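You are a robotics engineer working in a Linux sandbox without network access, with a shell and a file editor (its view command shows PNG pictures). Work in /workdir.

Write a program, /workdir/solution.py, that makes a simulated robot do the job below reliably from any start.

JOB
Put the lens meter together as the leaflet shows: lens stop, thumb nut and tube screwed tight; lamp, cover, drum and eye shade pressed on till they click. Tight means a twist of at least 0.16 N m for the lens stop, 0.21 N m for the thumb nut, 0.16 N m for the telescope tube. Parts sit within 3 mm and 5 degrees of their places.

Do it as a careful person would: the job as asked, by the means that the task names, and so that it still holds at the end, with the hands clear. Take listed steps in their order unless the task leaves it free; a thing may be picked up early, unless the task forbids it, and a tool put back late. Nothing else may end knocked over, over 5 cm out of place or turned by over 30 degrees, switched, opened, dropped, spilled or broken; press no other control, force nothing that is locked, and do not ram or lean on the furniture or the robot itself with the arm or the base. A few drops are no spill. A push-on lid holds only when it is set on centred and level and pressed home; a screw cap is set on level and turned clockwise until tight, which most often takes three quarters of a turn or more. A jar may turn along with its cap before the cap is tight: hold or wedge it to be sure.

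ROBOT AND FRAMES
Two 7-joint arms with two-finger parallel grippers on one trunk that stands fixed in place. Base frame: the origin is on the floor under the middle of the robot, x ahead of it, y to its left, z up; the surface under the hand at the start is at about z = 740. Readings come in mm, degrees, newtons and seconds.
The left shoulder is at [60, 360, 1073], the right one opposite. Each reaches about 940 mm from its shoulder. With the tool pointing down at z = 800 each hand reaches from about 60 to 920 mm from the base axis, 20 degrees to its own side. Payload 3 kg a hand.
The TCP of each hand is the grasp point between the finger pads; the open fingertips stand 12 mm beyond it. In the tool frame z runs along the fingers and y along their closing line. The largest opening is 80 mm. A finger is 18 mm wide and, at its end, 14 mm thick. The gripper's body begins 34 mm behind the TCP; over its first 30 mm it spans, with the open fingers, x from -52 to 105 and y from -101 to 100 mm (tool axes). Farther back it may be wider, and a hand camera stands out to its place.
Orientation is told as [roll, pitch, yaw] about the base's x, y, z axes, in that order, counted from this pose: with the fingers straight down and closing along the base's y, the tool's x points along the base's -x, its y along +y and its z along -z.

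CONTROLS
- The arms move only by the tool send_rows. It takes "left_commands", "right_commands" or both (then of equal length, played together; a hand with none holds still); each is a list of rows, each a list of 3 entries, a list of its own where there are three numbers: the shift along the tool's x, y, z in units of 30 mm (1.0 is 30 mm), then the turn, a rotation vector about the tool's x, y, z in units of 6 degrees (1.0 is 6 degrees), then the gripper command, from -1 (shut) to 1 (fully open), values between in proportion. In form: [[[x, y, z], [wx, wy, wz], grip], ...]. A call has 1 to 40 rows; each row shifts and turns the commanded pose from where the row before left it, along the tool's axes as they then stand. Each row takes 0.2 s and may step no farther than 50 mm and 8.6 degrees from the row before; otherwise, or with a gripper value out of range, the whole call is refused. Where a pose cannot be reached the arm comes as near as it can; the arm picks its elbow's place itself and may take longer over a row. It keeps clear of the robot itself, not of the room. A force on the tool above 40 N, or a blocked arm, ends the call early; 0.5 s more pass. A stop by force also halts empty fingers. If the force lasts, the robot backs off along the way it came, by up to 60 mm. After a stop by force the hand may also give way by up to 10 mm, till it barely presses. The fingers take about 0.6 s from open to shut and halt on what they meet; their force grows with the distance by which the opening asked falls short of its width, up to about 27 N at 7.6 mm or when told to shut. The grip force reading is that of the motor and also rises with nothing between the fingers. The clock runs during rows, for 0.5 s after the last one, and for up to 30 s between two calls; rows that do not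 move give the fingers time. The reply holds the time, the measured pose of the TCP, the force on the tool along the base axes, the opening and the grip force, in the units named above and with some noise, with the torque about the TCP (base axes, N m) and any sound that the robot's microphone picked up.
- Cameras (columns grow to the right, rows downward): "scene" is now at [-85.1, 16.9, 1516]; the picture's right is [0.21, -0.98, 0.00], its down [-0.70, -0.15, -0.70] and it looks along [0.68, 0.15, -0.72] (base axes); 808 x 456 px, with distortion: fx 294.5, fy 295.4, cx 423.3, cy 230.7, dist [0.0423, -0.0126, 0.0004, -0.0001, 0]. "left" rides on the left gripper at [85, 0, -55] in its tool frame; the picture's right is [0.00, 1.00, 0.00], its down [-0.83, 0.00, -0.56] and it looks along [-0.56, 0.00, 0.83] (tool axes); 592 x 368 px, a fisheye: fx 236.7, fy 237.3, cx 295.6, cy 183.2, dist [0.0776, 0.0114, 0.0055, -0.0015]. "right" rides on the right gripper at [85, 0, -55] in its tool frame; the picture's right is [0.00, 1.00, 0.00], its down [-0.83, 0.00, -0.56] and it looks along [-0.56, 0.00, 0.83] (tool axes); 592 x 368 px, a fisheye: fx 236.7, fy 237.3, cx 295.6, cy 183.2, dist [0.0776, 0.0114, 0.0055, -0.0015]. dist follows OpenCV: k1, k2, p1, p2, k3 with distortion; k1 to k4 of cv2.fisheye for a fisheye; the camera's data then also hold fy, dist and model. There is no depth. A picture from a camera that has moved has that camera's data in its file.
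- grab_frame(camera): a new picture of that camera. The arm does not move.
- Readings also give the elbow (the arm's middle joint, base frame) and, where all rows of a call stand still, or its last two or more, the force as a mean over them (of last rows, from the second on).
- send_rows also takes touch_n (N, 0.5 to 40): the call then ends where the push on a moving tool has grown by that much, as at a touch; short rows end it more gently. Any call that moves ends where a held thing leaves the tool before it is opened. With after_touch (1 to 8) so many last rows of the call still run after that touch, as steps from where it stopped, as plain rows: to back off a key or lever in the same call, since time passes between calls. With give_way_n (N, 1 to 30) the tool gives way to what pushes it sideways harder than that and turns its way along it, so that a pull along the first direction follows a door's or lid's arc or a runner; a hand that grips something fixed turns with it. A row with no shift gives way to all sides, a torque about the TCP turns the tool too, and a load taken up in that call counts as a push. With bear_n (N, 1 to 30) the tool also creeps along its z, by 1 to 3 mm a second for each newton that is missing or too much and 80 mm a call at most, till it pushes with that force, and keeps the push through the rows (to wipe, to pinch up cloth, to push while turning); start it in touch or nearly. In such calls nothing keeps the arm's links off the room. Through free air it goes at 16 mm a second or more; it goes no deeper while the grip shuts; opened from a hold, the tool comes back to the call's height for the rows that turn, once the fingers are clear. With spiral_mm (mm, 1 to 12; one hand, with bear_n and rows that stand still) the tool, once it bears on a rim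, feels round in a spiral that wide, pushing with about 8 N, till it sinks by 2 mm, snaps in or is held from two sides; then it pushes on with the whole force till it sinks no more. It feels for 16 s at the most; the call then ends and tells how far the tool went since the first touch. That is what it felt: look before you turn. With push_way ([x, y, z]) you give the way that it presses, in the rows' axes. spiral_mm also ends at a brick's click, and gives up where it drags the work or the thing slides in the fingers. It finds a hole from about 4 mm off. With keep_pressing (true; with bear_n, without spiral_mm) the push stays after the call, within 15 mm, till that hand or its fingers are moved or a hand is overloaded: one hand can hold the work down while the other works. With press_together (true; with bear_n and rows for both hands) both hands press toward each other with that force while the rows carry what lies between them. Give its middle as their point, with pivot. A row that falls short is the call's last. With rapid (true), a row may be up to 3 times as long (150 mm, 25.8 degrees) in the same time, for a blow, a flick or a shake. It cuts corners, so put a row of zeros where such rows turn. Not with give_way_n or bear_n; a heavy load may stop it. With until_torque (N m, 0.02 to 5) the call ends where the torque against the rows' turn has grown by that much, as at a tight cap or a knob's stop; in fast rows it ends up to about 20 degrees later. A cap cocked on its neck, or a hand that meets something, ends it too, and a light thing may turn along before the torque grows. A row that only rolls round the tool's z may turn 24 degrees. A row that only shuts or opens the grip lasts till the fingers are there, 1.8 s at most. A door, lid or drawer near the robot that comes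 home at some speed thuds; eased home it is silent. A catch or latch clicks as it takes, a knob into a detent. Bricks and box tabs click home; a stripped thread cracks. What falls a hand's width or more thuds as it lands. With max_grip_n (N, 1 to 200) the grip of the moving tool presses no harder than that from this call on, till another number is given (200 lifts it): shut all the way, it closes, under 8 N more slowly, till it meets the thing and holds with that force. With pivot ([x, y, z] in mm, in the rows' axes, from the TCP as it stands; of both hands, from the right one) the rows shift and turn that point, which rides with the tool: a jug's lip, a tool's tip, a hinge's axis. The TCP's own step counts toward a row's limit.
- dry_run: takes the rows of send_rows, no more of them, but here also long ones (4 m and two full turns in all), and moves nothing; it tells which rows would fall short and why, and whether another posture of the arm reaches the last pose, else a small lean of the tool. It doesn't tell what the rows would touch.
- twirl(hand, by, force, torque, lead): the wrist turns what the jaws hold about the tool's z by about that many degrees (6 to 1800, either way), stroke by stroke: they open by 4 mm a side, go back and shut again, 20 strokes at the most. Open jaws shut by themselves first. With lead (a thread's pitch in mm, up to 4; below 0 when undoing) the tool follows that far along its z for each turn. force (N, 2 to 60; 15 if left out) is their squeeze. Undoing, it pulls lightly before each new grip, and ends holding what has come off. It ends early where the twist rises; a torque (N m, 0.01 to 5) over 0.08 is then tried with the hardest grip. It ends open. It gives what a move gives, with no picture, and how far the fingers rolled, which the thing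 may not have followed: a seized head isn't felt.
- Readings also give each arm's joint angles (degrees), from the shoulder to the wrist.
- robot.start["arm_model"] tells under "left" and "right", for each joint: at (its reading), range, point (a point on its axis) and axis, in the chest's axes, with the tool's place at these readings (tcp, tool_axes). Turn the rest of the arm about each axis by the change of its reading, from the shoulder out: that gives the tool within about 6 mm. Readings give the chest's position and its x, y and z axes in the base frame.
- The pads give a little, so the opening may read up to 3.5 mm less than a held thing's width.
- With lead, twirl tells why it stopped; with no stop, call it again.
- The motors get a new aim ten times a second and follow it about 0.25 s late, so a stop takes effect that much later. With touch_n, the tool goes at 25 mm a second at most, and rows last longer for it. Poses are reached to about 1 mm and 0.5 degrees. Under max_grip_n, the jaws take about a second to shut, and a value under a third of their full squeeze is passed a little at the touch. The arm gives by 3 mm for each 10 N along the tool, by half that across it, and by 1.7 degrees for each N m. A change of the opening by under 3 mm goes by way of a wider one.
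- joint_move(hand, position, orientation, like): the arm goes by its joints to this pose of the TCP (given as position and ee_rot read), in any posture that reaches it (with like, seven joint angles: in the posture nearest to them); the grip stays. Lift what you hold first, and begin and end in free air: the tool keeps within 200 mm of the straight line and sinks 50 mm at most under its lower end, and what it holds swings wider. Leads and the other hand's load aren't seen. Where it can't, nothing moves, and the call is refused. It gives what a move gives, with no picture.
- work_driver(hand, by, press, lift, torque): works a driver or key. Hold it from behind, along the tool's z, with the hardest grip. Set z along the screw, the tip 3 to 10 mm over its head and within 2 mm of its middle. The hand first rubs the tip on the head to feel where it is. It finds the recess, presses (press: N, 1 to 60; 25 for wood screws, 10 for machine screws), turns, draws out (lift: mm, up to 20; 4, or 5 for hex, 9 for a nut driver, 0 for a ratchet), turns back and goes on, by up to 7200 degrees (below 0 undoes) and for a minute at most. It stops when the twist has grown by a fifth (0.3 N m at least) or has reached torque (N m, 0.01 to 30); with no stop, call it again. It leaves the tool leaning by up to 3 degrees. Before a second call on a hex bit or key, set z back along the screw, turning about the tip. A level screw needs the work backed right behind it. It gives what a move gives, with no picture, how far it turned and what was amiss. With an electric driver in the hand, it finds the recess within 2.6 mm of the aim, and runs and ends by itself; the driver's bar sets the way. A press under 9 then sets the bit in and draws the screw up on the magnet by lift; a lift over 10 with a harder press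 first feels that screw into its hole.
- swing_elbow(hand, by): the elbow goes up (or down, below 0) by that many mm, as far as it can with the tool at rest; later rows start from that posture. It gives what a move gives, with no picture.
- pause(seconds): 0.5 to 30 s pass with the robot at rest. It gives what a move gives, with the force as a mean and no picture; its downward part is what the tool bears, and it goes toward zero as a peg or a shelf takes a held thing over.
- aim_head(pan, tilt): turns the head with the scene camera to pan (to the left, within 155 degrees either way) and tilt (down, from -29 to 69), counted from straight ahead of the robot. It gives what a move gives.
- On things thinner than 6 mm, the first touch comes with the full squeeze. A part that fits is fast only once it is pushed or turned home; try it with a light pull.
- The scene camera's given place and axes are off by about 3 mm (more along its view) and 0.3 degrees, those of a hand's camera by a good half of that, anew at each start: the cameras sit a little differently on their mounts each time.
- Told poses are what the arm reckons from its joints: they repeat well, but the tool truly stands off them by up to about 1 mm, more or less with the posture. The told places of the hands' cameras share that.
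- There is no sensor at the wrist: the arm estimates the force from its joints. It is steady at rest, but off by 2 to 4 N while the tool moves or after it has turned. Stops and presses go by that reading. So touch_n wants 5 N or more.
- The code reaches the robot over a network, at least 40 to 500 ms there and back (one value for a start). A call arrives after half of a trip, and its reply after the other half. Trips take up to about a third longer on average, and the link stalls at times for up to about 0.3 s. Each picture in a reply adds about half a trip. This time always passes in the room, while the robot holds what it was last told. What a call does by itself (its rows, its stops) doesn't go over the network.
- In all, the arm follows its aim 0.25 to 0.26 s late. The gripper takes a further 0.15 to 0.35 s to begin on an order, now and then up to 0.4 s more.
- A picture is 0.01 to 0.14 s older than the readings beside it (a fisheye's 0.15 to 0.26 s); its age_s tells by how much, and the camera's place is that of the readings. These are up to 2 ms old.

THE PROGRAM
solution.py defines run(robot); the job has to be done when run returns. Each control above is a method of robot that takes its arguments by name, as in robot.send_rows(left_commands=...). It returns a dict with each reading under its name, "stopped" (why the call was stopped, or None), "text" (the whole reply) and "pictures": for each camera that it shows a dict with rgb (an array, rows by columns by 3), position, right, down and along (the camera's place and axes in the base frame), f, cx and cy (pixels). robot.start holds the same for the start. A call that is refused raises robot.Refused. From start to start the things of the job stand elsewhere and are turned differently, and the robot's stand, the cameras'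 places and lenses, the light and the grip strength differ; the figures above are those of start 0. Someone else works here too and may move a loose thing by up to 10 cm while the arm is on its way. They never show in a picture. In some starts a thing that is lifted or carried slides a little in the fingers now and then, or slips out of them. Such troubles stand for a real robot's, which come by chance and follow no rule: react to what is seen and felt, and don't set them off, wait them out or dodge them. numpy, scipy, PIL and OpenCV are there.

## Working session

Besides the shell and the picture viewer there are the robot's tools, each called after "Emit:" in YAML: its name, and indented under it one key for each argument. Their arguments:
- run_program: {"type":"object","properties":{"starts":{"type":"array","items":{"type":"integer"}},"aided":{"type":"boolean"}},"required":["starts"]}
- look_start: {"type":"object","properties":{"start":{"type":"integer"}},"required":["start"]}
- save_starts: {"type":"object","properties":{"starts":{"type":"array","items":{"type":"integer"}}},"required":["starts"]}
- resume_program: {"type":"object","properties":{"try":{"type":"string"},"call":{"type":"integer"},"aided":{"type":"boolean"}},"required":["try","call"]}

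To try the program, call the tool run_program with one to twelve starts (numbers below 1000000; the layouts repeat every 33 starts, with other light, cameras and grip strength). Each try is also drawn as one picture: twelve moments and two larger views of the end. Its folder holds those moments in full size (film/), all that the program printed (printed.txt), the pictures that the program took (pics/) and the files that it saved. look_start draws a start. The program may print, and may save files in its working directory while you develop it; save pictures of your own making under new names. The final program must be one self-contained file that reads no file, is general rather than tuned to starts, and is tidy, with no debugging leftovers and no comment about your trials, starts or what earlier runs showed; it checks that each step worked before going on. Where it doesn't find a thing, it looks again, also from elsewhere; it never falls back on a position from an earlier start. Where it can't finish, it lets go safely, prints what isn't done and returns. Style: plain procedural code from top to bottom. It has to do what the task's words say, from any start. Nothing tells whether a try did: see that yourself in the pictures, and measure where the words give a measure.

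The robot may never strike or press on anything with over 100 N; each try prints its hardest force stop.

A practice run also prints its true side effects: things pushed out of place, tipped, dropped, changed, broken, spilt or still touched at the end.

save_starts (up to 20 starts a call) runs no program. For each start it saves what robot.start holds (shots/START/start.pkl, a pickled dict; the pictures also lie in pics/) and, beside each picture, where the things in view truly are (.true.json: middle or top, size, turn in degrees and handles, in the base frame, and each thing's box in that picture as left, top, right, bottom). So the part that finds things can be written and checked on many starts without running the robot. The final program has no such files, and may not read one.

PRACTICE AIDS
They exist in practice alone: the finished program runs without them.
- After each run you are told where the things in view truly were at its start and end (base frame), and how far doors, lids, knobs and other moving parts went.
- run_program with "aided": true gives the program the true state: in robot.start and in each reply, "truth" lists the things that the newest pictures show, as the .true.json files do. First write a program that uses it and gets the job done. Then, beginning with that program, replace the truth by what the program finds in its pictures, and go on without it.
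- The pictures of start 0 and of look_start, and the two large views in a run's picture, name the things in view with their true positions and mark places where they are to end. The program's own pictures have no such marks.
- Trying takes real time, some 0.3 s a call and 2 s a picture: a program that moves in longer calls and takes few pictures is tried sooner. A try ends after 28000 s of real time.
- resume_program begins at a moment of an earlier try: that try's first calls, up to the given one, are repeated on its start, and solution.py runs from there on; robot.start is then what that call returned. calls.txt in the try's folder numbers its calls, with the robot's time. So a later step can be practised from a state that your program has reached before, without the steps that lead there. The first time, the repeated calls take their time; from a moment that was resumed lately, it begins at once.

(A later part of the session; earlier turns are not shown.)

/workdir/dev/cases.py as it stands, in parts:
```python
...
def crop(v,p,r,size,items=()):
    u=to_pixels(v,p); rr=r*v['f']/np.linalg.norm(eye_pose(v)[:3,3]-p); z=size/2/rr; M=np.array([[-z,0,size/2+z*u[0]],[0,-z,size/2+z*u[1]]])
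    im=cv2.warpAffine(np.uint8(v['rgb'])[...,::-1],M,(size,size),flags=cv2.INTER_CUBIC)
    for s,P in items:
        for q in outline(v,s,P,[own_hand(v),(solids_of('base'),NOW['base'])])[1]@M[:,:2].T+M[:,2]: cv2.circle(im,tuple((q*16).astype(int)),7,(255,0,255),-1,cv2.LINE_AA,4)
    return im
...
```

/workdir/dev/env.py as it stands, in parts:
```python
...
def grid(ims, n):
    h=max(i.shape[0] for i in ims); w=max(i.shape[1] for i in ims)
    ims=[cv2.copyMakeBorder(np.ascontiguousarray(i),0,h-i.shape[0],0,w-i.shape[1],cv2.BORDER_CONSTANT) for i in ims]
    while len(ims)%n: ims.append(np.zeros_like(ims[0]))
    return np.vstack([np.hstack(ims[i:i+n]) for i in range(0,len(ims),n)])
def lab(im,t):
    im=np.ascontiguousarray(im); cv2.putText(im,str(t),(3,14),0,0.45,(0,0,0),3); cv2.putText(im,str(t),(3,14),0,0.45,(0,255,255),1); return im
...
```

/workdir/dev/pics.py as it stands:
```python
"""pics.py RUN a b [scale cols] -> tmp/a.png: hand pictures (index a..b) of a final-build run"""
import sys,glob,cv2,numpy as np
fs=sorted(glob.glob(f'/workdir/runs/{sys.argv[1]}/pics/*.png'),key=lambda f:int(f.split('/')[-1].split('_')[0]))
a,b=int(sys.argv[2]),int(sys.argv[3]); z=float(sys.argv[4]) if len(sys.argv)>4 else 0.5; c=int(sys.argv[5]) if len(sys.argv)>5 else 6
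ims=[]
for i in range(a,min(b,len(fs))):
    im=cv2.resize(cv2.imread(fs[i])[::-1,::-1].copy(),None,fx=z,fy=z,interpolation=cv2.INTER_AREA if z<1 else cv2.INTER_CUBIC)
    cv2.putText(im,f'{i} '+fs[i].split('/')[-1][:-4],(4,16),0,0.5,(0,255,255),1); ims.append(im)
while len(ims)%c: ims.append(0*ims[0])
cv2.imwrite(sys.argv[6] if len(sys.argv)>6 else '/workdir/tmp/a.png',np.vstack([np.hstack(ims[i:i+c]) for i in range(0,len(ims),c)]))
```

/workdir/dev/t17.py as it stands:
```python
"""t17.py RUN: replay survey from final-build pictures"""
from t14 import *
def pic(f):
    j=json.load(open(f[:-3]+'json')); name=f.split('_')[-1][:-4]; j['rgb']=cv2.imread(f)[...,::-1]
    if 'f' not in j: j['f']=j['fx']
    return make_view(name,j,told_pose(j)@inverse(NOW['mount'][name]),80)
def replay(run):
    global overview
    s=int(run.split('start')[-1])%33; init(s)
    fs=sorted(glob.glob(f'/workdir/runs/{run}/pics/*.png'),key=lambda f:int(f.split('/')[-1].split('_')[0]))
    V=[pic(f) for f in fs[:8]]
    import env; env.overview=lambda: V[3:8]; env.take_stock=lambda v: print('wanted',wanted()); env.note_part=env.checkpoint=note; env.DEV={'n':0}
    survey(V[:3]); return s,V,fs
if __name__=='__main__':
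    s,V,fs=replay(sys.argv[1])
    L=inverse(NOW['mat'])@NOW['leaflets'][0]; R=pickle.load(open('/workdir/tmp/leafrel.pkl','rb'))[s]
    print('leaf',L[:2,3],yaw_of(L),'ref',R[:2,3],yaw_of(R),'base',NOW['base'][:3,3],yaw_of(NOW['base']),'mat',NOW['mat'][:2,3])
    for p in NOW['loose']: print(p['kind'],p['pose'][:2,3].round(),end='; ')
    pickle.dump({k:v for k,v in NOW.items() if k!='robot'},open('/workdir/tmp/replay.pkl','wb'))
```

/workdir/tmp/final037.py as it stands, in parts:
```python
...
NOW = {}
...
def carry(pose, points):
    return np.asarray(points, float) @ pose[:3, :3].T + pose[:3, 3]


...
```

Emit:
run_program:
  starts: [191,198,199,200,201,202,203,205,206,208,219,224]

```text
start 191: the program ran to its end; ended at 1180 s after 655 calls; force stops 0; side effects: none; picture: runs/037_start191/film.png
truly, at the start (base frame, mm): meter base middle [646.0, -64.0, 823.0], turned -89.0 degrees; battery middle [717.0, 249.0, 764.0], turned 33.0 degrees; battery middle [761.0, 259.0, 764.0], turned -40.0 degrees; axis wheel middle [618.0, 174.0, 746.0], turned 119.0 degrees; marker pad middle [494.0, 35.0, 747.0], turned -56.0 degrees; lens table middle [466.0, 212.0, 749.0], turned 87.0 degrees; marker arm middle [734.0, -277.0, 750.0], turned 40.0 degrees; marker pin middle [567.0, 58.0, 753.0], turned -50.0 degrees; marker pin middle [795.0, 57.0, 753.0], turned 150.0 degrees; marker pin middle [677.0, 191.0, 753.0], turned 93.0 degrees; telescope bridge middle [609.0, -252.0, 753.0], turned 36.0 degrees; eyepiece middle [489.0, -174.0, 756.0], turned -21.0 degrees; battery cover middle [611.0, 308.0, 751.0], turned 19.0 degrees; target lamp middle [585.0, 93.0, 752.0], turned 74.0 degrees; lens stop middle [853.0, 99.0, 762.0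], turned 176.0 degrees; power drum middle [751.0, -191.0, 750.0], turned 6.0 degrees
truly, at the end (base frame, mm): meter base middle [646.0, -63.0, 823.0], turned -90.0 degrees; axis wheel middle [640.0, -63.0, 786.0], turned -121.0 degrees; marker pad middle [604.0, -121.0, 787.0], turned -90.0 degrees; lens table middle [676.0, -63.0, 837.0], turned -90.0 degrees; marker arm middle [618.0, -121.0, 821.0], turned -90.0 degrees; marker pin middle [604.0, -121.0, 824.0], turned -145.0 degrees; marker pin middle [585.0, -121.0, 823.0], turned -101.0 degrees; marker pin middle [623.0, -121.0, 824.0], turned -145.0 degrees; telescope bridge middle [680.0, -63.0, 878.0], turned -90.0 degrees; eyepiece middle [639.0, -63.0, 913.0], turned -11.0 degrees; battery cover middle [577.0, -20.0, 792.0], turned 90.0 degrees; lens stop middle [639.0, -63.0, 815.0], turned 177.0 degrees; power drum middle [635.0, -9.0, 790.0], turned 145.0 degrees; thumb nut middle [717.0, -63.0, 898.0], turned -25.0 degrees; telescope tube middle [639.0, -63.0, 889.0], turned -8.0 degrees; eye shade middle [639.0, -63.0, 931.0], turned -102.0 degrees
All done.

start 198: the program ran to its end; ended at 1163 s after 658 calls; force stops 0; side effects: none; picture: runs/037_start198/film.png
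truly, at the start (base frame, mm): meter base middle [733.0, 152.0, 823.0], turned -86.0 degrees; battery middle [831.0, 274.0, 764.0], turned 104.0 degrees; battery middle [522.0, 260.0, 764.0], turned 116.0 degrees; axis wheel middle [654.0, 454.0, 746.0], turned 101.0 degrees; marker pad middle [583.0, 125.0, 747.0], turned -143.0 degrees; lens table middle [912.0, 357.0, 749.0], turned 20.0 degrees; marker arm middle [580.0, 14.0, 750.0], turned -55.0 degrees; marker pin middle [691.0, -25.0, 753.0], turned 165.0 degrees; marker pin middle [645.0, 10.0, 753.0], turned 149.0 degrees; marker pin middle [761.0, 361.0, 753.0], turned 177.0 degrees; telescope bridge middle [713.0, -104.0, 753.0], turned 86.0 degrees; eyepiece middle [740.0, -15.0, 756.0], turned 162.0 degrees; battery cover middle [724.0, 280.0, 751.0], turned -11.0 degrees; target lamp middle [891.0, 476.0, 752.0], turned 133.0 degrees; lens stop middle [579.0, 187.0, 762.0], turned -115.0 degrees; power drum middle [705.0, 378.0, 750.0], turned 167.0 degrees
truly, at the end (base frame, mm): meter base middle [734.0, 152.0, 823.0], turned -86.0 degrees; axis wheel middle [728.0, 152.0, 786.0], turned 74.0 degrees; marker pad middle [697.0, 92.0, 787.0], turned -86.0 degrees; lens table middle [765.0, 154.0, 837.0], turned -86.0 degrees; marker arm middle [710.0, 93.0, 821.0], turned -86.0 degrees; marker pin middle [677.0, 91.0, 823.0], turned 129.0 degrees; marker pin middle [696.0, 93.0, 824.0], turned 114.0 degrees; marker pin middle [715.0, 94.0, 824.0], turned 170.0 degrees; telescope bridge middle [768.0, 155.0, 878.0], turned -87.0 degrees; eyepiece middle [728.0, 153.0, 913.0], turned 85.0 degrees; battery cover middle [663.0, 191.0, 792.0], turned 93.0 degrees; lens stop middle [727.0, 152.0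, 815.0], turned -112.0 degrees; power drum middle [720.0, 206.0, 790.0], turned 110.0 degrees; thumb nut middle [805.0, 157.0, 898.0], turned 178.0 degrees; telescope tube middle [728.0, 153.0, 889.0], turned -46.0 degrees; eye shade middle [728.0, 153.0, 931.0], turned 86.0 degrees
Setback: the pad is not where it was.
All done.

start 199: the program ran to its end; ended at 1445 s after 788 calls; force stops 0; side effects: none; picture: runs/037_start199/film.png
truly, at the start (base frame, mm): meter base middle [666.0, -42.0, 823.0], turned 7.0 degrees; battery middle [526.0, 63.0, 764.0], turned 158.0 degrees; battery middle [549.0, 16.0, 764.0], turned -114.0 degrees; axis wheel middle [784.0, 194.0, 746.0], turned -68.0 degrees; marker pad middle [601.0, 109.0, 747.0], turned 154.0 degrees; lens table middle [741.0, 331.0, 749.0], turned -175.0 degrees; marker arm middle [505.0, -100.0, 750.0], turned 98.0 degrees; marker pin middle [706.0, 264.0, 753.0], turned -70.0 degrees; marker pin middle [684.0, 132.0, 753.0], turned -171.0 degrees; marker pin middle [716.0, 106.0, 753.0], turned 36.0 degrees; telescope bridge middle [624.0, -334.0, 753.0], turned -2.0 degrees; eyepiece middle [509.0, -161.0, 756.0], turned 129.0 degrees; battery cover middle [509.0, -47.0, 751.0], turned 2.0 degrees; target lamp middle [574.0, 356.0, 752.0], turned 41.0 degrees; lens stop middle [582.0, 231.0, 762.0], turned -71.0 degrees; power drum middle [638.0, 190.0, 750.0], turned 98.0 degrees
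truly, at the end (base frame, mm): meter base middle [666.0, -42.0, 823.0], turned 7.0 degrees; axis wheel middle [667.0, -48.0, 786.0], turned -41.0 degrees; marker pad middle [728.0, -76.0, 787.0], turned 7.0 degrees; lens table middle [662.0, -12.0, 837.0], turned -173.0 degrees; marker arm middle [727.0, -62.0, 821.0], turned 7.0 degrees; marker pin middle [726.0, -57.0, 824.0], turned -153.0 degrees; marker pin middle [728.0, -76.0, 824.0], turned 157.0 degrees; marker pin middle [731.0, -95.0, 823.0], turned 25.0 degrees; telescope bridge middle [663.0, -8.0, 878.0], turned 7.0 degrees; eyepiece middle [667.0, -48.0, 913.0], turned 135.0 degrees; battery cover middle [632.0, -115.0, 792.0], turned 7.0 degrees; lens stop middle [667.0, -49.0, 815.0], turned -107.0 degrees; power drum middle [614.0, -59.0, 790.0], turned -124.0 degrees; thumb nut middle [658.0, 29.0, 898.0], turned -138.0 degrees; telescope tube middle [668.0, -48.0, 889.0], turned 156.0 degrees; eye shade middle [667.0, -48.0, 931.0], turned -49.0 degrees
Setback: the wheel slipped.
Setback: the drum slipped.
All done.

start 200: the program ran to its end; ended at 1503 s after 762 calls; force stops 0; side effects: none; picture: runs/037_start200/film.png
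truly, at the start (base frame, mm): meter base middle [684.0, 52.0, 823.0], turned -84.0 degrees; battery middle [499.0, 422.0, 764.0], turned 35.0 degrees; battery middle [511.0, 55.0, 764.0], turned -148.0 degrees; axis wheel middle [788.0, 217.0, 746.0], turned 126.0 degrees; marker pad middle [836.0, 331.0, 747.0], turned -120.0 degrees; lens table middle [625.0, 202.0, 749.0], turned 26.0 degrees; marker arm middle [502.0, -311.0, 750.0], turned 89.0 degrees; marker pin middle [686.0, 262.0, 753.0], turned 175.0 degrees; marker pin middle [478.0, 124.0, 753.0], turned -109.0 degrees; marker pin middle [482.0, -79.0, 753.0], turned -152.0 degrees; telescope bridge middle [685.0, -141.0, 753.0], turned -80.0 degrees; eyepiece middle [545.0, -54.0, 756.0], turned 79.0 degrees; battery cover middle [761.0, 305.0, 751.0], turned 41.0 degrees; target lamp middle [650.0, 330.0, 752.0], turned 6.0 degrees; lens stop middle [602.0, 342.0, 762.0], turned -152.0 degrees; power drum middle [538.0, 120.0, 750.0], turned 110.0 degrees
truly, at the end (base frame, mm): meter base middle [684.0, 52.0, 823.0], turned -84.0 degrees; axis wheel middle [676.0, 52.0, 786.0], turned 164.0 degrees; marker pad middle [647.0, -9.0, 787.0], turned -84.0 degrees; lens table middle [713.0, 55.0, 837.0], turned 95.0 degrees; marker arm middle [662.0, -9.0, 821.0], turned -84.0 degrees; marker pin middle [629.0, -12.0, 823.0], turned 152.0 degrees; marker pin middle [665.0, -7.0, 829.0], turned 176.0 degrees; marker pin middle [648.0, -10.0, 824.0], turned 85.0 degrees; telescope bridge middle [716.0, 55.0, 878.0], turned -84.0 degrees; eyepiece middle [676.0, 54.0, 920.0], turned 91.0 degrees; battery cover middle [611.0, 88.0, 792.0], turned 95.0 degrees; lens stop middle [677.0, 51.0, 815.0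], turned -177.0 degrees; power drum middle [667.0, 105.0, 790.0], turned 85.0 degrees; thumb nut middle [754.0, 59.0, 898.0], turned -172.0 degrees; telescope tube middle [676.0, 51.0, 889.0], turned -52.0 degrees; eye shade middle [721.0, 40.0, 891.0], turned -69.0 degrees
Setback: the shade is not home.
Setback: no hand can take the shade to its place.
Setback: no hand can take the shade to its place.
Setback: no hand can take the shade to its place.
Setback: no hand can take the shade to its place.
Setback: no hand can take the shade to its place.
Setback: no hand can take the shade to its place.
Stopped: the shade could not be fitted.
Not done: the shade is not fitted.

start 201: the program ran to its end; ended at 1111 s after 637 calls; force stops 0; side effects: none; picture: runs/037_start201/film.png
truly, at the start (base frame, mm): meter base middle [689.0, -16.0, 823.0], turned -94.0 degrees; battery middle [486.0, 47.0, 764.0], turned 105.0 degrees; battery middle [533.0, 65.0, 764.0], turned 179.0 degrees; axis wheel middle [649.0, 139.0, 746.0], turned -107.0 degrees; marker pad middle [831.0, 301.0, 747.0], turned -113.0 degrees; lens table middle [695.0, 244.0, 749.0], turned -53.0 degrees; marker arm middle [539.0, -155.0, 750.0], turned -48.0 degrees; marker pin middle [599.0, -180.0, 753.0], turned 83.0 degrees; marker pin middle [714.0, 165.0, 753.0], turned 116.0 degrees; marker pin middle [565.0, -93.0, 753.0], turned -102.0 degrees; telescope bridge middle [557.0, -277.0, 753.0], turned 163.0 degrees; eyepiece middle [710.0, -178.0, 756.0], turned -58.0 degrees; battery cover middle [584.0, 154.0, 751.0], turned -86.0 degrees; target lamp middle [798.0, 104.0, 752.0], turned 85.0 degrees; lens stop middle [611.0, 276.0, 762.0], turned 20.0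 degrees; power drum middle [743.0, 115.0, 750.0], turned 9.0 degrees
truly, at the end (base frame, mm): meter base middle [689.0, -16.0, 823.0], turned -94.0 degrees; axis wheel middle [682.0, -15.0, 786.0], turned -82.0 degrees; marker pad middle [643.0, -71.0, 787.0], turned 86.0 degrees; lens table middle [719.0, -18.0, 837.0], turned -94.0 degrees; marker arm middle [657.0, -72.0, 821.0], turned -94.0 degrees; marker pin middle [662.0, -72.0, 824.0], turned 140.0 degrees; marker pin middle [643.0, -71.0, 824.0], turned 162.0 degrees; marker pin middle [624.0, -69.0, 823.0], turned 12.0 degrees; telescope bridge middle [723.0, -18.0, 878.0], turned -94.0 degrees; eyepiece middle [682.0, -15.0, 913.0], turned -93.0 degrees; battery cover middle [623.0, 32.0, 792.0], turned -94.0 degrees; lens stop middle [682.0, -15.0, 815.0], turned -4.0 degrees; power drum middle [682.0, 39.0, 790.0], turned 45.0 degrees; thumb nut middle [760.0, -20.0, 898.0], turned -14.0 degrees; telescope tube middle [682.0, -15.0, 889.0], turned 112.0 degrees; eye shade middle [682.0, -15.0, 931.0], turned -7.0 degrees
Setback: the bridge slipped.
All done.

start 202: the program ran to its end; ended at 1047 s after 654 calls; force stops 0; side effects: none; picture: runs/037_start202/film.png
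truly, at the start (base frame, mm): meter base middle [664.0, -110.0, 823.0], turned -90.0 degrees; battery middle [739.0, -2.0, 764.0], turned -101.0 degrees; battery middle [566.0, 196.0, 764.0], turned 73.0 degrees; axis wheel middle [520.0, -68.0, 746.0], turned -39.0 degrees; marker pad middle [765.0, 100.0, 747.0], turned 111.0 degrees; lens table middle [674.0, 50.0, 749.0], turned 58.0 degrees; marker arm middle [628.0, -442.0, 750.0], turned -10.0 degrees; marker pin middle [746.0, 159.0, 753.0], turned -54.0 degrees; marker pin middle [690.0, 140.0, 753.0], turned -71.0 degrees; marker pin middle [761.0, 54.0, 753.0], turned 176.0 degrees; telescope bridge middle [622.0, -277.0, 753.0], turned -28.0 degrees; eyepiece middle [502.0, -439.0, 756.0], turned 9.0 degrees; battery cover middle [582.0, 48.0, 751.0], turned 75.0 degrees; target lamp middle [573.0, 137.0, 752.0], turned -94.0 degrees; lens stop middle [645.0, 151.0, 762.0], turned 160.0 degrees; power drum middle [841.0, 168.0, 750.0], turned 154.0 degrees
truly, at the end (base frame, mm): meter base middle [665.0, -110.0, 823.0], turned -91.0 degrees; axis wheel middle [658.0, -110.0, 786.0], turned -30.0 degrees; marker pad middle [623.0, -167.0, 787.0], turned -91.0 degrees; lens table middle [695.0, -110.0, 837.0], turned 90.0 degrees; marker arm middle [636.0, -167.0, 821.0], turned -91.0 degrees; marker pin middle [622.0, -167.0, 824.0], turned -35.0 degrees; marker pin middle [641.0, -167.0, 824.0], turned -53.0 degrees; marker pin middle [603.0, -167.0, 823.0], turned -152.0 degrees; telescope bridge middle [698.0, -110.0, 878.0], turned -91.0 degrees; eyepiece middle [657.0, -110.0, 913.0], turned 38.0 degrees; battery cover middle [596.0, -66.0, 792.0], turned 89.0 degrees; lens stop middle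 [658.0, -109.0, 815.0], turned 149.0 degrees; power drum middle [655.0, -55.0, 790.0], turned 93.0 degrees; thumb nut middle [736.0, -110.0, 898.0], turned -97.0 degrees; telescope tube middle [657.0, -109.0, 889.0], turned 130.0 degrees; eye shade middle [657.0, -110.0, 931.0], turned 23.0 degrees
All done.

start 203: the program ran to its end; ended at 1084 s after 634 calls; force stops 0; side effects: none; picture: runs/037_start203/film.png
truly, at the start (base frame, mm): meter base middle [635.0, -72.0, 823.0], turned -83.0 degrees; battery middle [418.0, 99.0, 764.0], turned 8.0 degrees; battery middle [632.0, 193.0, 764.0], turned 135.0 degrees; axis wheel middle [738.0, 97.0, 746.0], turned -99.0 degrees; marker pad middle [823.0, 118.0, 747.0], turned 149.0 degrees; lens table middle [562.0, 55.0, 749.0], turned 180.0 degrees; marker arm middle [589.0, -196.0, 750.0], turned -96.0 degrees; marker pin middle [547.0, 225.0, 753.0], turned 76.0 degrees; marker pin middle [648.0, 74.0, 753.0], turned -135.0 degrees; marker pin middle [612.0, 291.0, 753.0], turned -86.0 degrees; telescope bridge middle [549.0, -271.0, 753.0], turned -87.0 degrees; eyepiece middle [448.0, -267.0, 756.0], turned 69.0 degrees; battery cover middle [475.0, -44.0, 751.0], turned -172.0 degrees; target lamp middle [505.0, 11.0, 752.0], turned -144.0 degrees; lens stop middle [639.0, 245.0, 762.0], turned 160.0 degrees; power drum middle [575.0, 133.0, 750.0], turned 168.0 degrees
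truly, at the end (base frame, mm): meter base middle [636.0, -72.0, 823.0], turned -84.0 degrees; axis wheel middle [630.0, -73.0, 786.0], turned -63.0 degrees; marker pad middle [601.0, -134.0, 787.0], turned 96.0 degrees; lens table middle [666.0, -69.0, 837.0], turned 97.0 degrees; marker arm middle [615.0, -133.0, 821.0], turned -84.0 degrees; marker pin middle [620.0, -132.0, 824.0], turned 41.0 degrees; marker pin middle [582.0, -136.0, 823.0], turned -58.0 degrees; marker pin middle [601.0, -134.0, 824.0], turned -71.0 degrees; telescope bridge middle [669.0, -69.0, 878.0], turned -84.0 degrees; eyepiece middle [629.0, -73.0, 913.0], turned 85.0 degrees; battery cover middle [563.0, -37.0, 792.0], turned -84.0 degrees; lens stop middle [629.0, -73.0, 815.0], turned 136.0 degrees; power drum middle [619.0, -20.0, 790.0], turned 133.0 degrees; thumb nut middle [707.0, -64.0, 898.0], turned -136.0 degrees; telescope tube middle [629.0, -73.0, 889.0], turned 81.0 degrees; eye shade middle [629.0, -73.0, 931.0], turned -82.0 degrees
All done.

start 205: the program ran to its end; ended at 1174 s after 642 calls; force stops 0; side effects: none; picture: runs/037_start205/film.png
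truly, at the start (base frame, mm): meter base middle [603.0, 62.0, 823.0], turned -91.0 degrees; battery middle [759.0, 166.0, 764.0], turned -75.0 degrees; battery middle [612.0, 212.0, 764.0], turned -171.0 degrees; axis wheel middle [563.0, 327.0, 746.0], turned -103.0 degrees; marker pad middle [655.0, -66.0, 747.0], turned -64.0 degrees; lens table middle [760.0, 291.0, 749.0], turned 6.0 degrees; marker arm middle [476.0, -298.0, 750.0], turned 76.0 degrees; marker pin middle [681.0, 241.0, 753.0], turned 13.0 degrees; marker pin middle [589.0, 253.0, 753.0], turned 47.0 degrees; marker pin middle [653.0, 346.0, 753.0], turned -140.0 degrees; telescope bridge middle [536.0, -159.0, 753.0], turned -70.0 degrees; eyepiece middle [431.0, -177.0, 756.0], turned -91.0 degrees; battery cover middle [763.0, 349.0, 751.0], turned 24.0 degrees; target lamp middle [456.0, 54.0, 752.0], turned 149.0 degrees; lens stop middle [701.0, 200.0, 762.0], turned 18.0 degrees; power drum middle [533.0, 181.0, 750.0], turned -119.0 degrees
truly, at the end (base frame, mm): meter base middle [603.0, 62.0, 823.0], turned -91.0 degrees; axis wheel middle [597.0, 62.0, 786.0], turned -125.0 degrees; marker pad middle [560.0, 5.0, 787.0], turned 89.0 degrees; lens table middle [633.0, 61.0, 837.0], turned -91.0 degrees; marker arm middle [574.0, 5.0, 821.0], turned -91.0 degrees; marker pin middle [579.0, 5.0, 824.0], turned 12.0 degrees; marker pin middle [541.0, 6.0, 823.0], turned 66.0 degrees; marker pin middle [560.0, 5.0, 824.0], turned -151.0 degrees; telescope bridge middle [637.0, 62.0, 878.0], turned -91.0 degrees; eyepiece middle [596.0, 62.0, 913.0], turned -82.0 degrees; battery cover middle [535.0, 106.0, 792.0], turned -91.0 degrees; lens stop middle [596.0, 62.0, 815.0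], turned 56.0 degrees; power drum middle [593.0, 116.0, 790.0], turned -129.0 degrees; thumb nut middle [674.0, 61.0, 898.0], turned 86.0 degrees; telescope tube middle [596.0, 63.0, 889.0], turned 42.0 degrees; eye shade middle [596.0, 62.0, 931.0], turned -48.0 degrees
Setback: the lamp is not where it was.
All done.

start 206: the program ran to its end; ended at 1027 s after 614 calls; force stops 1, the hardest at 40 N; side effects: none; picture: runs/037_start206/film.png
truly, at the start (base frame, mm): meter base middle [659.0, -4.0, 823.0], turned -88.0 degrees; battery middle [579.0, 232.0, 764.0], turned 123.0 degrees; battery middle [484.0, 277.0, 764.0], turned -67.0 degrees; axis wheel middle [507.0, -34.0, 746.0], turned -166.0 degrees; marker pad middle [819.0, 81.0, 747.0], turned -104.0 degrees; lens table middle [788.0, 302.0, 749.0], turned -159.0 degrees; marker arm middle [744.0, -378.0, 750.0], turned -36.0 degrees; marker pin middle [765.0, 148.0, 753.0], turned 108.0 degrees; marker pin middle [707.0, 112.0, 753.0], turned -125.0 degrees; marker pin middle [703.0, -175.0, 753.0], turned -16.0 degrees; telescope bridge middle [553.0, -215.0, 753.0], turned -133.0 degrees; eyepiece middle [593.0, -364.0, 756.0], turned 105.0 degrees; battery cover middle [579.0, 138.0, 751.0], turned -90.0 degrees; target lamp middle [611.0, 191.0, 752.0], turned 61.0 degrees; lens stop middle [519.0, 45.0, 762.0], turned 7.0 degrees; power drum middle [684.0, 164.0, 750.0], turned -150.0 degrees
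truly, at the end (base frame, mm): meter base middle [660.0, -5.0, 823.0], turned -89.0 degrees; axis wheel middle [653.0, -5.0, 786.0], turned 124.0 degrees; marker pad middle [619.0, -63.0, 787.0], turned -90.0 degrees; lens table middle [690.0, -5.0, 837.0], turned 91.0 degrees; marker arm middle [632.0, -63.0, 821.0], turned -89.0 degrees; marker pin middle [619.0, -63.0, 824.0], turned 88.0 degrees; marker pin middle [600.0, -63.0, 823.0], turned -44.0 degrees; marker pin middle [637.0, -63.0, 824.0], turned -65.0 degrees; telescope bridge middle [693.0, -4.0, 878.0], turned -90.0 degrees; eyepiece middle [652.0, -5.0, 913.0], turned 134.0 degrees; battery cover middle [590.0, 37.0, 792.0], turned -89.0 degrees; lens stop middle [653.0, -5.0, 815.0], turned -13.0 degrees; power drum middle [648.0, 49.0, 790.0], turned -169.0 degrees; thumb nut middle [731.0, -4.0, 898.0], turned 165.0 degrees; telescope tube middle [653.0, -4.0, 889.0], turned 132.0 degrees; eye shade middle [652.0, -5.0, 931.0], turned 2.0 degrees
All done.

start 208: the program ran to its end; ended at 1319 s after 646 calls; force stops 0; side effects: none; picture: runs/037_start208/film.png
truly, at the start (base frame, mm): meter base middle [714.0, 90.0, 823.0], turned -90.0 degrees; battery middle [614.0, 420.0, 764.0], turned 105.0 degrees; battery middle [916.0, 304.0, 764.0], turned -92.0 degrees; axis wheel middle [669.0, 341.0, 746.0], turned -94.0 degrees; marker pad middle [816.0, 276.0, 747.0], turned 145.0 degrees; lens table middle [896.0, 396.0, 749.0], turned -149.0 degrees; marker arm middle [619.0, -44.0, 750.0], turned 100.0 degrees; marker pin middle [763.0, 212.0, 753.0], turned 122.0 degrees; marker pin middle [736.0, 317.0, 753.0], turned 107.0 degrees; marker pin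 middle [617.0, 356.0, 753.0], turned -59.0 degrees; telescope bridge middle [559.0, 95.0, 753.0], turned -167.0 degrees; eyepiece middle [659.0, -178.0, 756.0], turned 175.0 degrees; battery cover middle [639.0, 208.0, 751.0], turned 180.0 degrees; target lamp middle [791.0, 339.0, 752.0], turned -129.0 degrees; lens stop middle [854.0, 189.0, 762.0], turned 96.0 degrees; power drum middle [705.0, -20.0, 750.0], turned 107.0 degrees
truly, at the end (base frame, mm): meter base middle [714.0, 90.0, 823.0], turned -90.0 degrees; axis wheel middle [708.0, 90.0, 786.0], turned 36.0 degrees; marker pad middle [672.0, 32.0, 787.0], turned -90.0 degrees; lens table middle [744.0, 90.0, 837.0], turned 90.0 degrees; marker arm middle [686.0, 32.0, 821.0], turned -90.0 degrees; marker pin middle [653.0, 32.0, 823.0], turned -128.0 degrees; marker pin middle [672.0, 33.0, 824.0], turned 106.0 degrees; marker pin middle [691.0, 33.0, 824.0], turned -69.0 degrees; telescope bridge middle [747.0, 91.0, 878.0], turned -90.0 degrees; eyepiece middle [707.0, 90.0, 913.0], turned -166.0 degrees; battery cover middle [645.0, 133.0, 792.0], turned -90.0 degrees; target lamp middle [707.0, 90.0, 805.0], turned -128.0 degrees; lens stop middle [707.0, 90.0, 815.0], turned 147.0 degrees; power drum middle [703.0, 144.0, 790.0], turned -24.0 degrees; thumb nut middle [785.0, 90.0, 898.0], turned 125.0 degrees; telescope tube middle [707.0, 91.0, 889.0], turned -177.0 degrees
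Setback: the table is not where it was.
All done.

start 219: the program ran to its end; ended at 1366 s after 712 calls; force stops 0; side effects: none; picture: runs/037_start219/film.png
truly, at the start (base frame, mm): meter base middle [640.0, -147.0, 823.0], turned -90.0 degrees; battery middle [860.0, -71.0, 764.0], turned 64.0 degrees; battery middle [430.0, 139.0, 764.0], turned -117.0 degrees; axis wheel middle [578.0, 28.0, 746.0], turned -158.0 degrees; marker pad middle [713.0, -20.0, 747.0], turned 32.0 degrees; lens table middle [834.0, 79.0, 749.0], turned 69.0 degrees; marker arm middle [636.0, -423.0, 750.0], turned 173.0 degrees; marker pin middle [510.0, -60.0, 753.0], turned 65.0 degrees; marker pin middle [527.0, 176.0, 753.0], turned 90.0 degrees; marker pin middle [671.0, -338.0, 753.0], turned 51.0 degrees; telescope bridge middle [501.0, -370.0, 753.0], turned -89.0 degrees; eyepiece middle [546.0, -272.0, 756.0], turned 150.0 degrees; battery cover middle [459.0, -123.0, 751.0], turned -17.0 degrees; target lamp middle [555.0, 98.0, 752.0], turned 53.0 degrees; lens stop middle [636.0, 155.0, 762.0], turned -95.0 degrees; power drum middle [800.0, -62.0, 750.0], turned 108.0 degrees
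truly, at the end (base frame, mm): meter base middle [640.0, -147.0, 823.0], turned -90.0 degrees; axis wheel middle [634.0, -148.0, 786.0], turned -108.0 degrees; marker pad middle [599.0, -205.0, 787.0], turned 90.0 degrees; lens table middle [671.0, -148.0, 837.0], turned -90.0 degrees; marker arm middle [612.0, -205.0, 821.0], turned -90.0 degrees; marker pin middle [579.0, -205.0, 823.0], turned -75.0 degrees; marker pin middle [617.0, -205.0, 824.0], turned 48.0 degrees; marker pin middle [598.0, -205.0, 824.0], turned 101.0 degrees; telescope bridge middle [674.0, -147.0, 878.0], turned -91.0 degrees; eyepiece middle [633.0, -147.0, 913.0], turned 139.0 degrees; battery cover middle [571.0, -104.0, 792.0], turned 90.0 degrees; lens stop middle [633.0, -147.0, 815.0], turned -126.0 degrees; power drum middle [629.0, -93.0, 790.0], turned -62.0 degrees; thumb nut middle [711.0, -147.0, 898.0], turned 40.0 degrees; telescope tube middle [633.0, -147.0, 889.0], turned -17.0 degrees; eye shade middle [633.0, -147.0, 931.0], turned -123.0 degrees
Setback: the lamp is not where it was.
All done.

start 224: the program ran to its end; ended at 1130 s after 636 calls; force stops 0; side effects: none; picture: runs/037_start224/film.png
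truly, at the start (base frame, mm): meter base middle [646.0, -64.0, 823.0], turned -89.0 degrees; battery middle [717.0, 249.0, 764.0], turned 33.0 degrees; battery middle [761.0, 259.0, 764.0], turned -40.0 degrees; axis wheel middle [618.0, 174.0, 746.0], turned 119.0 degrees; marker pad middle [494.0, 35.0, 747.0], turned -56.0 degrees; lens table middle [466.0, 212.0, 749.0], turned 87.0 degrees; marker arm middle [734.0, -277.0, 750.0], turned 40.0 degrees; marker pin middle [567.0, 58.0, 753.0], turned -50.0 degrees; marker pin middle [795.0, 57.0, 753.0], turned 150.0 degrees; marker pin middle [677.0, 191.0, 753.0], turned 93.0 degrees; telescope bridge middle [609.0, -252.0, 753.0], turned 36.0 degrees; eyepiece middle [489.0, -174.0, 756.0], turned -21.0 degrees; battery cover middle [611.0, 308.0, 751.0], turned 19.0 degrees; target lamp middle [585.0, 93.0, 752.0], turned 74.0 degrees; lens stop middle [853.0, 99.0, 762.0], turned 176.0 degrees; power drum middle [751.0, -191.0, 750.0], turned 6.0 degrees
truly, at the end (base frame, mm): meter base middle [645.0, -64.0, 823.0], turned -89.0 degrees; axis wheel middle [639.0, -64.0, 786.0], turned -120.0 degrees; marker pad middle [604.0, -122.0, 787.0], turned -89.0 degrees; lens table middle [675.0, -63.0, 837.0], turned -89.0 degrees; marker arm middle [618.0, -122.0, 821.0], turned -89.0 degrees; marker pin middle [605.0, -122.0, 824.0], turned -127.0 degrees; marker pin middle [585.0, -122.0, 823.0], turned -138.0 degrees; marker pin middle [623.0, -122.0, 824.0], turned 103.0 degrees; telescope bridge middle [679.0, -63.0, 878.0], turned -89.0 degrees; eyepiece middle [638.0, -64.0, 913.0], turned -11.0 degrees; battery cover middle [576.0, -21.0, 792.0], turned 90.0 degrees; lens stop middle [638.0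, -64.0, 815.0], turned -173.0 degrees; power drum middle [634.0, -10.0, 790.0], turned 127.0 degrees; thumb nut middle [716.0, -63.0, 898.0], turned -23.0 degrees; telescope tube middle [639.0, -64.0, 889.0], turned -7.0 degrees; eye shade middle [638.0, -64.0, 931.0], turned -101.0 degrees
Setback: the table slipped.
All done.
```

```bash
cd /workdir; n=$(ls runs/037_start200/pics | grep -c png); echo $n; python dev/pics.py 037_start200 44 92 0.42 7; grep grab runs/037_start200/calls.txt | awk 'NR>40 && NR<92{printf "%d:%s ", NR+2, $1}'
```

```text
130
43:254 44:260 45:265 46:267 47:274 48:280 49:284 50:286 51:292 52:298 53:302 54:304 55:310 56:316 57:322 58:324 59:330 60:336 61:342 62:344 63:350 64:356 65:360 66:362 67:368 68:379 69:464 70:468 71:470 72:476 73:484 74:531 75:535 76:537 77:543 78:549 79:553 80:555 81:561 82:578 83:581 84:584 85:590 86:593 87:596 88:599 89:602 90:609 91:612 92:615 93:620 
```

View /workdir/tmp/a.png

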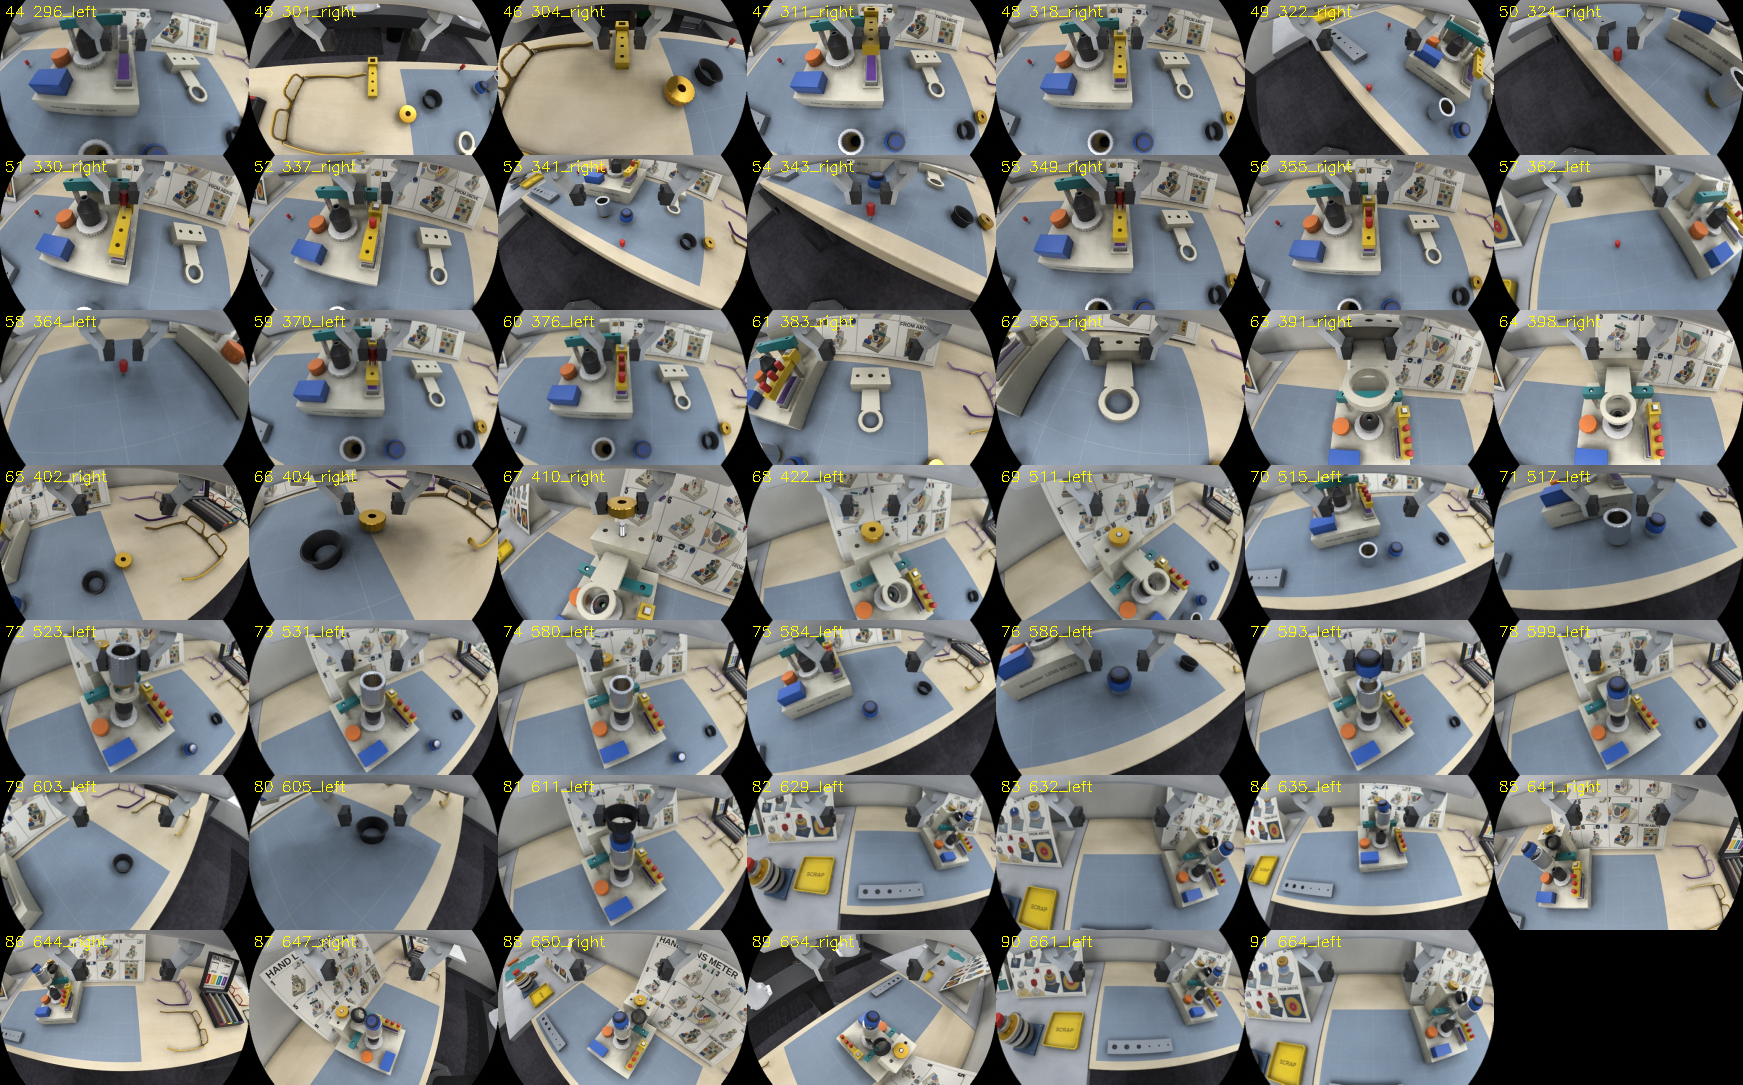

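```bash
cd /workdir && sed -n 556,578p runs/037_start200/calls.txt | tr '\n' ';'; echo; tail -28 runs/037_start203/calls.txt | tr '\n' ';'; cd dev; cat > t24.py <<'E'
from t17 import *
from cases import crop
s,V,fs=replay('037_start200'); B=NOW['base']
pickle.dump({k:v for k,v in NOW.items() if k!='robot'},open('/workdir/tmp/r200.pkl','wb'))
ims=[lab(crop(pic(fs[i]),carry(B,(58,-35,90)),40,280),i) for i in (61,74,78,81,87,88)]
ims+=[lab(crop(pic(fs[i]),carry(B,(0,5,170)),48,280),i) for i in (78,81,85,87,88,89)]
cv2.imwrite('/workdir/tmp/a.png',grid(ims,6))
E
python t24.py
```

```text
556 918.5 s send_rows;557 920.0 s send_rows;558 921.8 s send_rows;559 921.9 s dry_run;560 926.8 s send_rows;561 926.8 s grab_frame;562 928.7 s send_rows;563 930.0 s send_rows;564 930.8 s joint_move;565 932.4 s send_rows;566 933.8 s send_rows;567 934.6 s dry_run;568 935.4 s send_rows;569 936.8 s send_rows;570 942.4 s send_rows;571 943.2 s joint_move;572 944.5 s send_rows;573 946.1 s pause;574 947.5 s send_rows;575 947.7 s dry_run;576 948.5 s send_rows;577 951.9 s send_rows;578 952.0 s grab_frame;
607 1039.5 s send_rows;608 1039.7 s grab_frame;609 1040.6 s dry_run;610 1041.5 s send_rows;611 1045.6 s send_rows;612 1045.7 s grab_frame;613 1047.8 s send_rows;614 1048.0 s grab_frame;615 1049.3 s send_rows;616 1051.0 s send_rows;617 1052.7 s send_rows;618 1053.0 s dry_run;619 1057.9 s send_rows;620 1058.0 s grab_frame;621 1059.8 s send_rows;622 1061.2 s send_rows;623 1062.1 s joint_move;624 1063.5 s send_rows;625 1065.0 s send_rows;626 1065.8 s dry_run;627 1066.6 s send_rows;628 1068.1 s send_rows;629 1073.9 s send_rows;630 1074.8 s joint_move;631 1076.2 s send_rows;632 1076.3 s grab_frame;633 1076.7 s dry_run;634 1083.4 s send_rows;
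```

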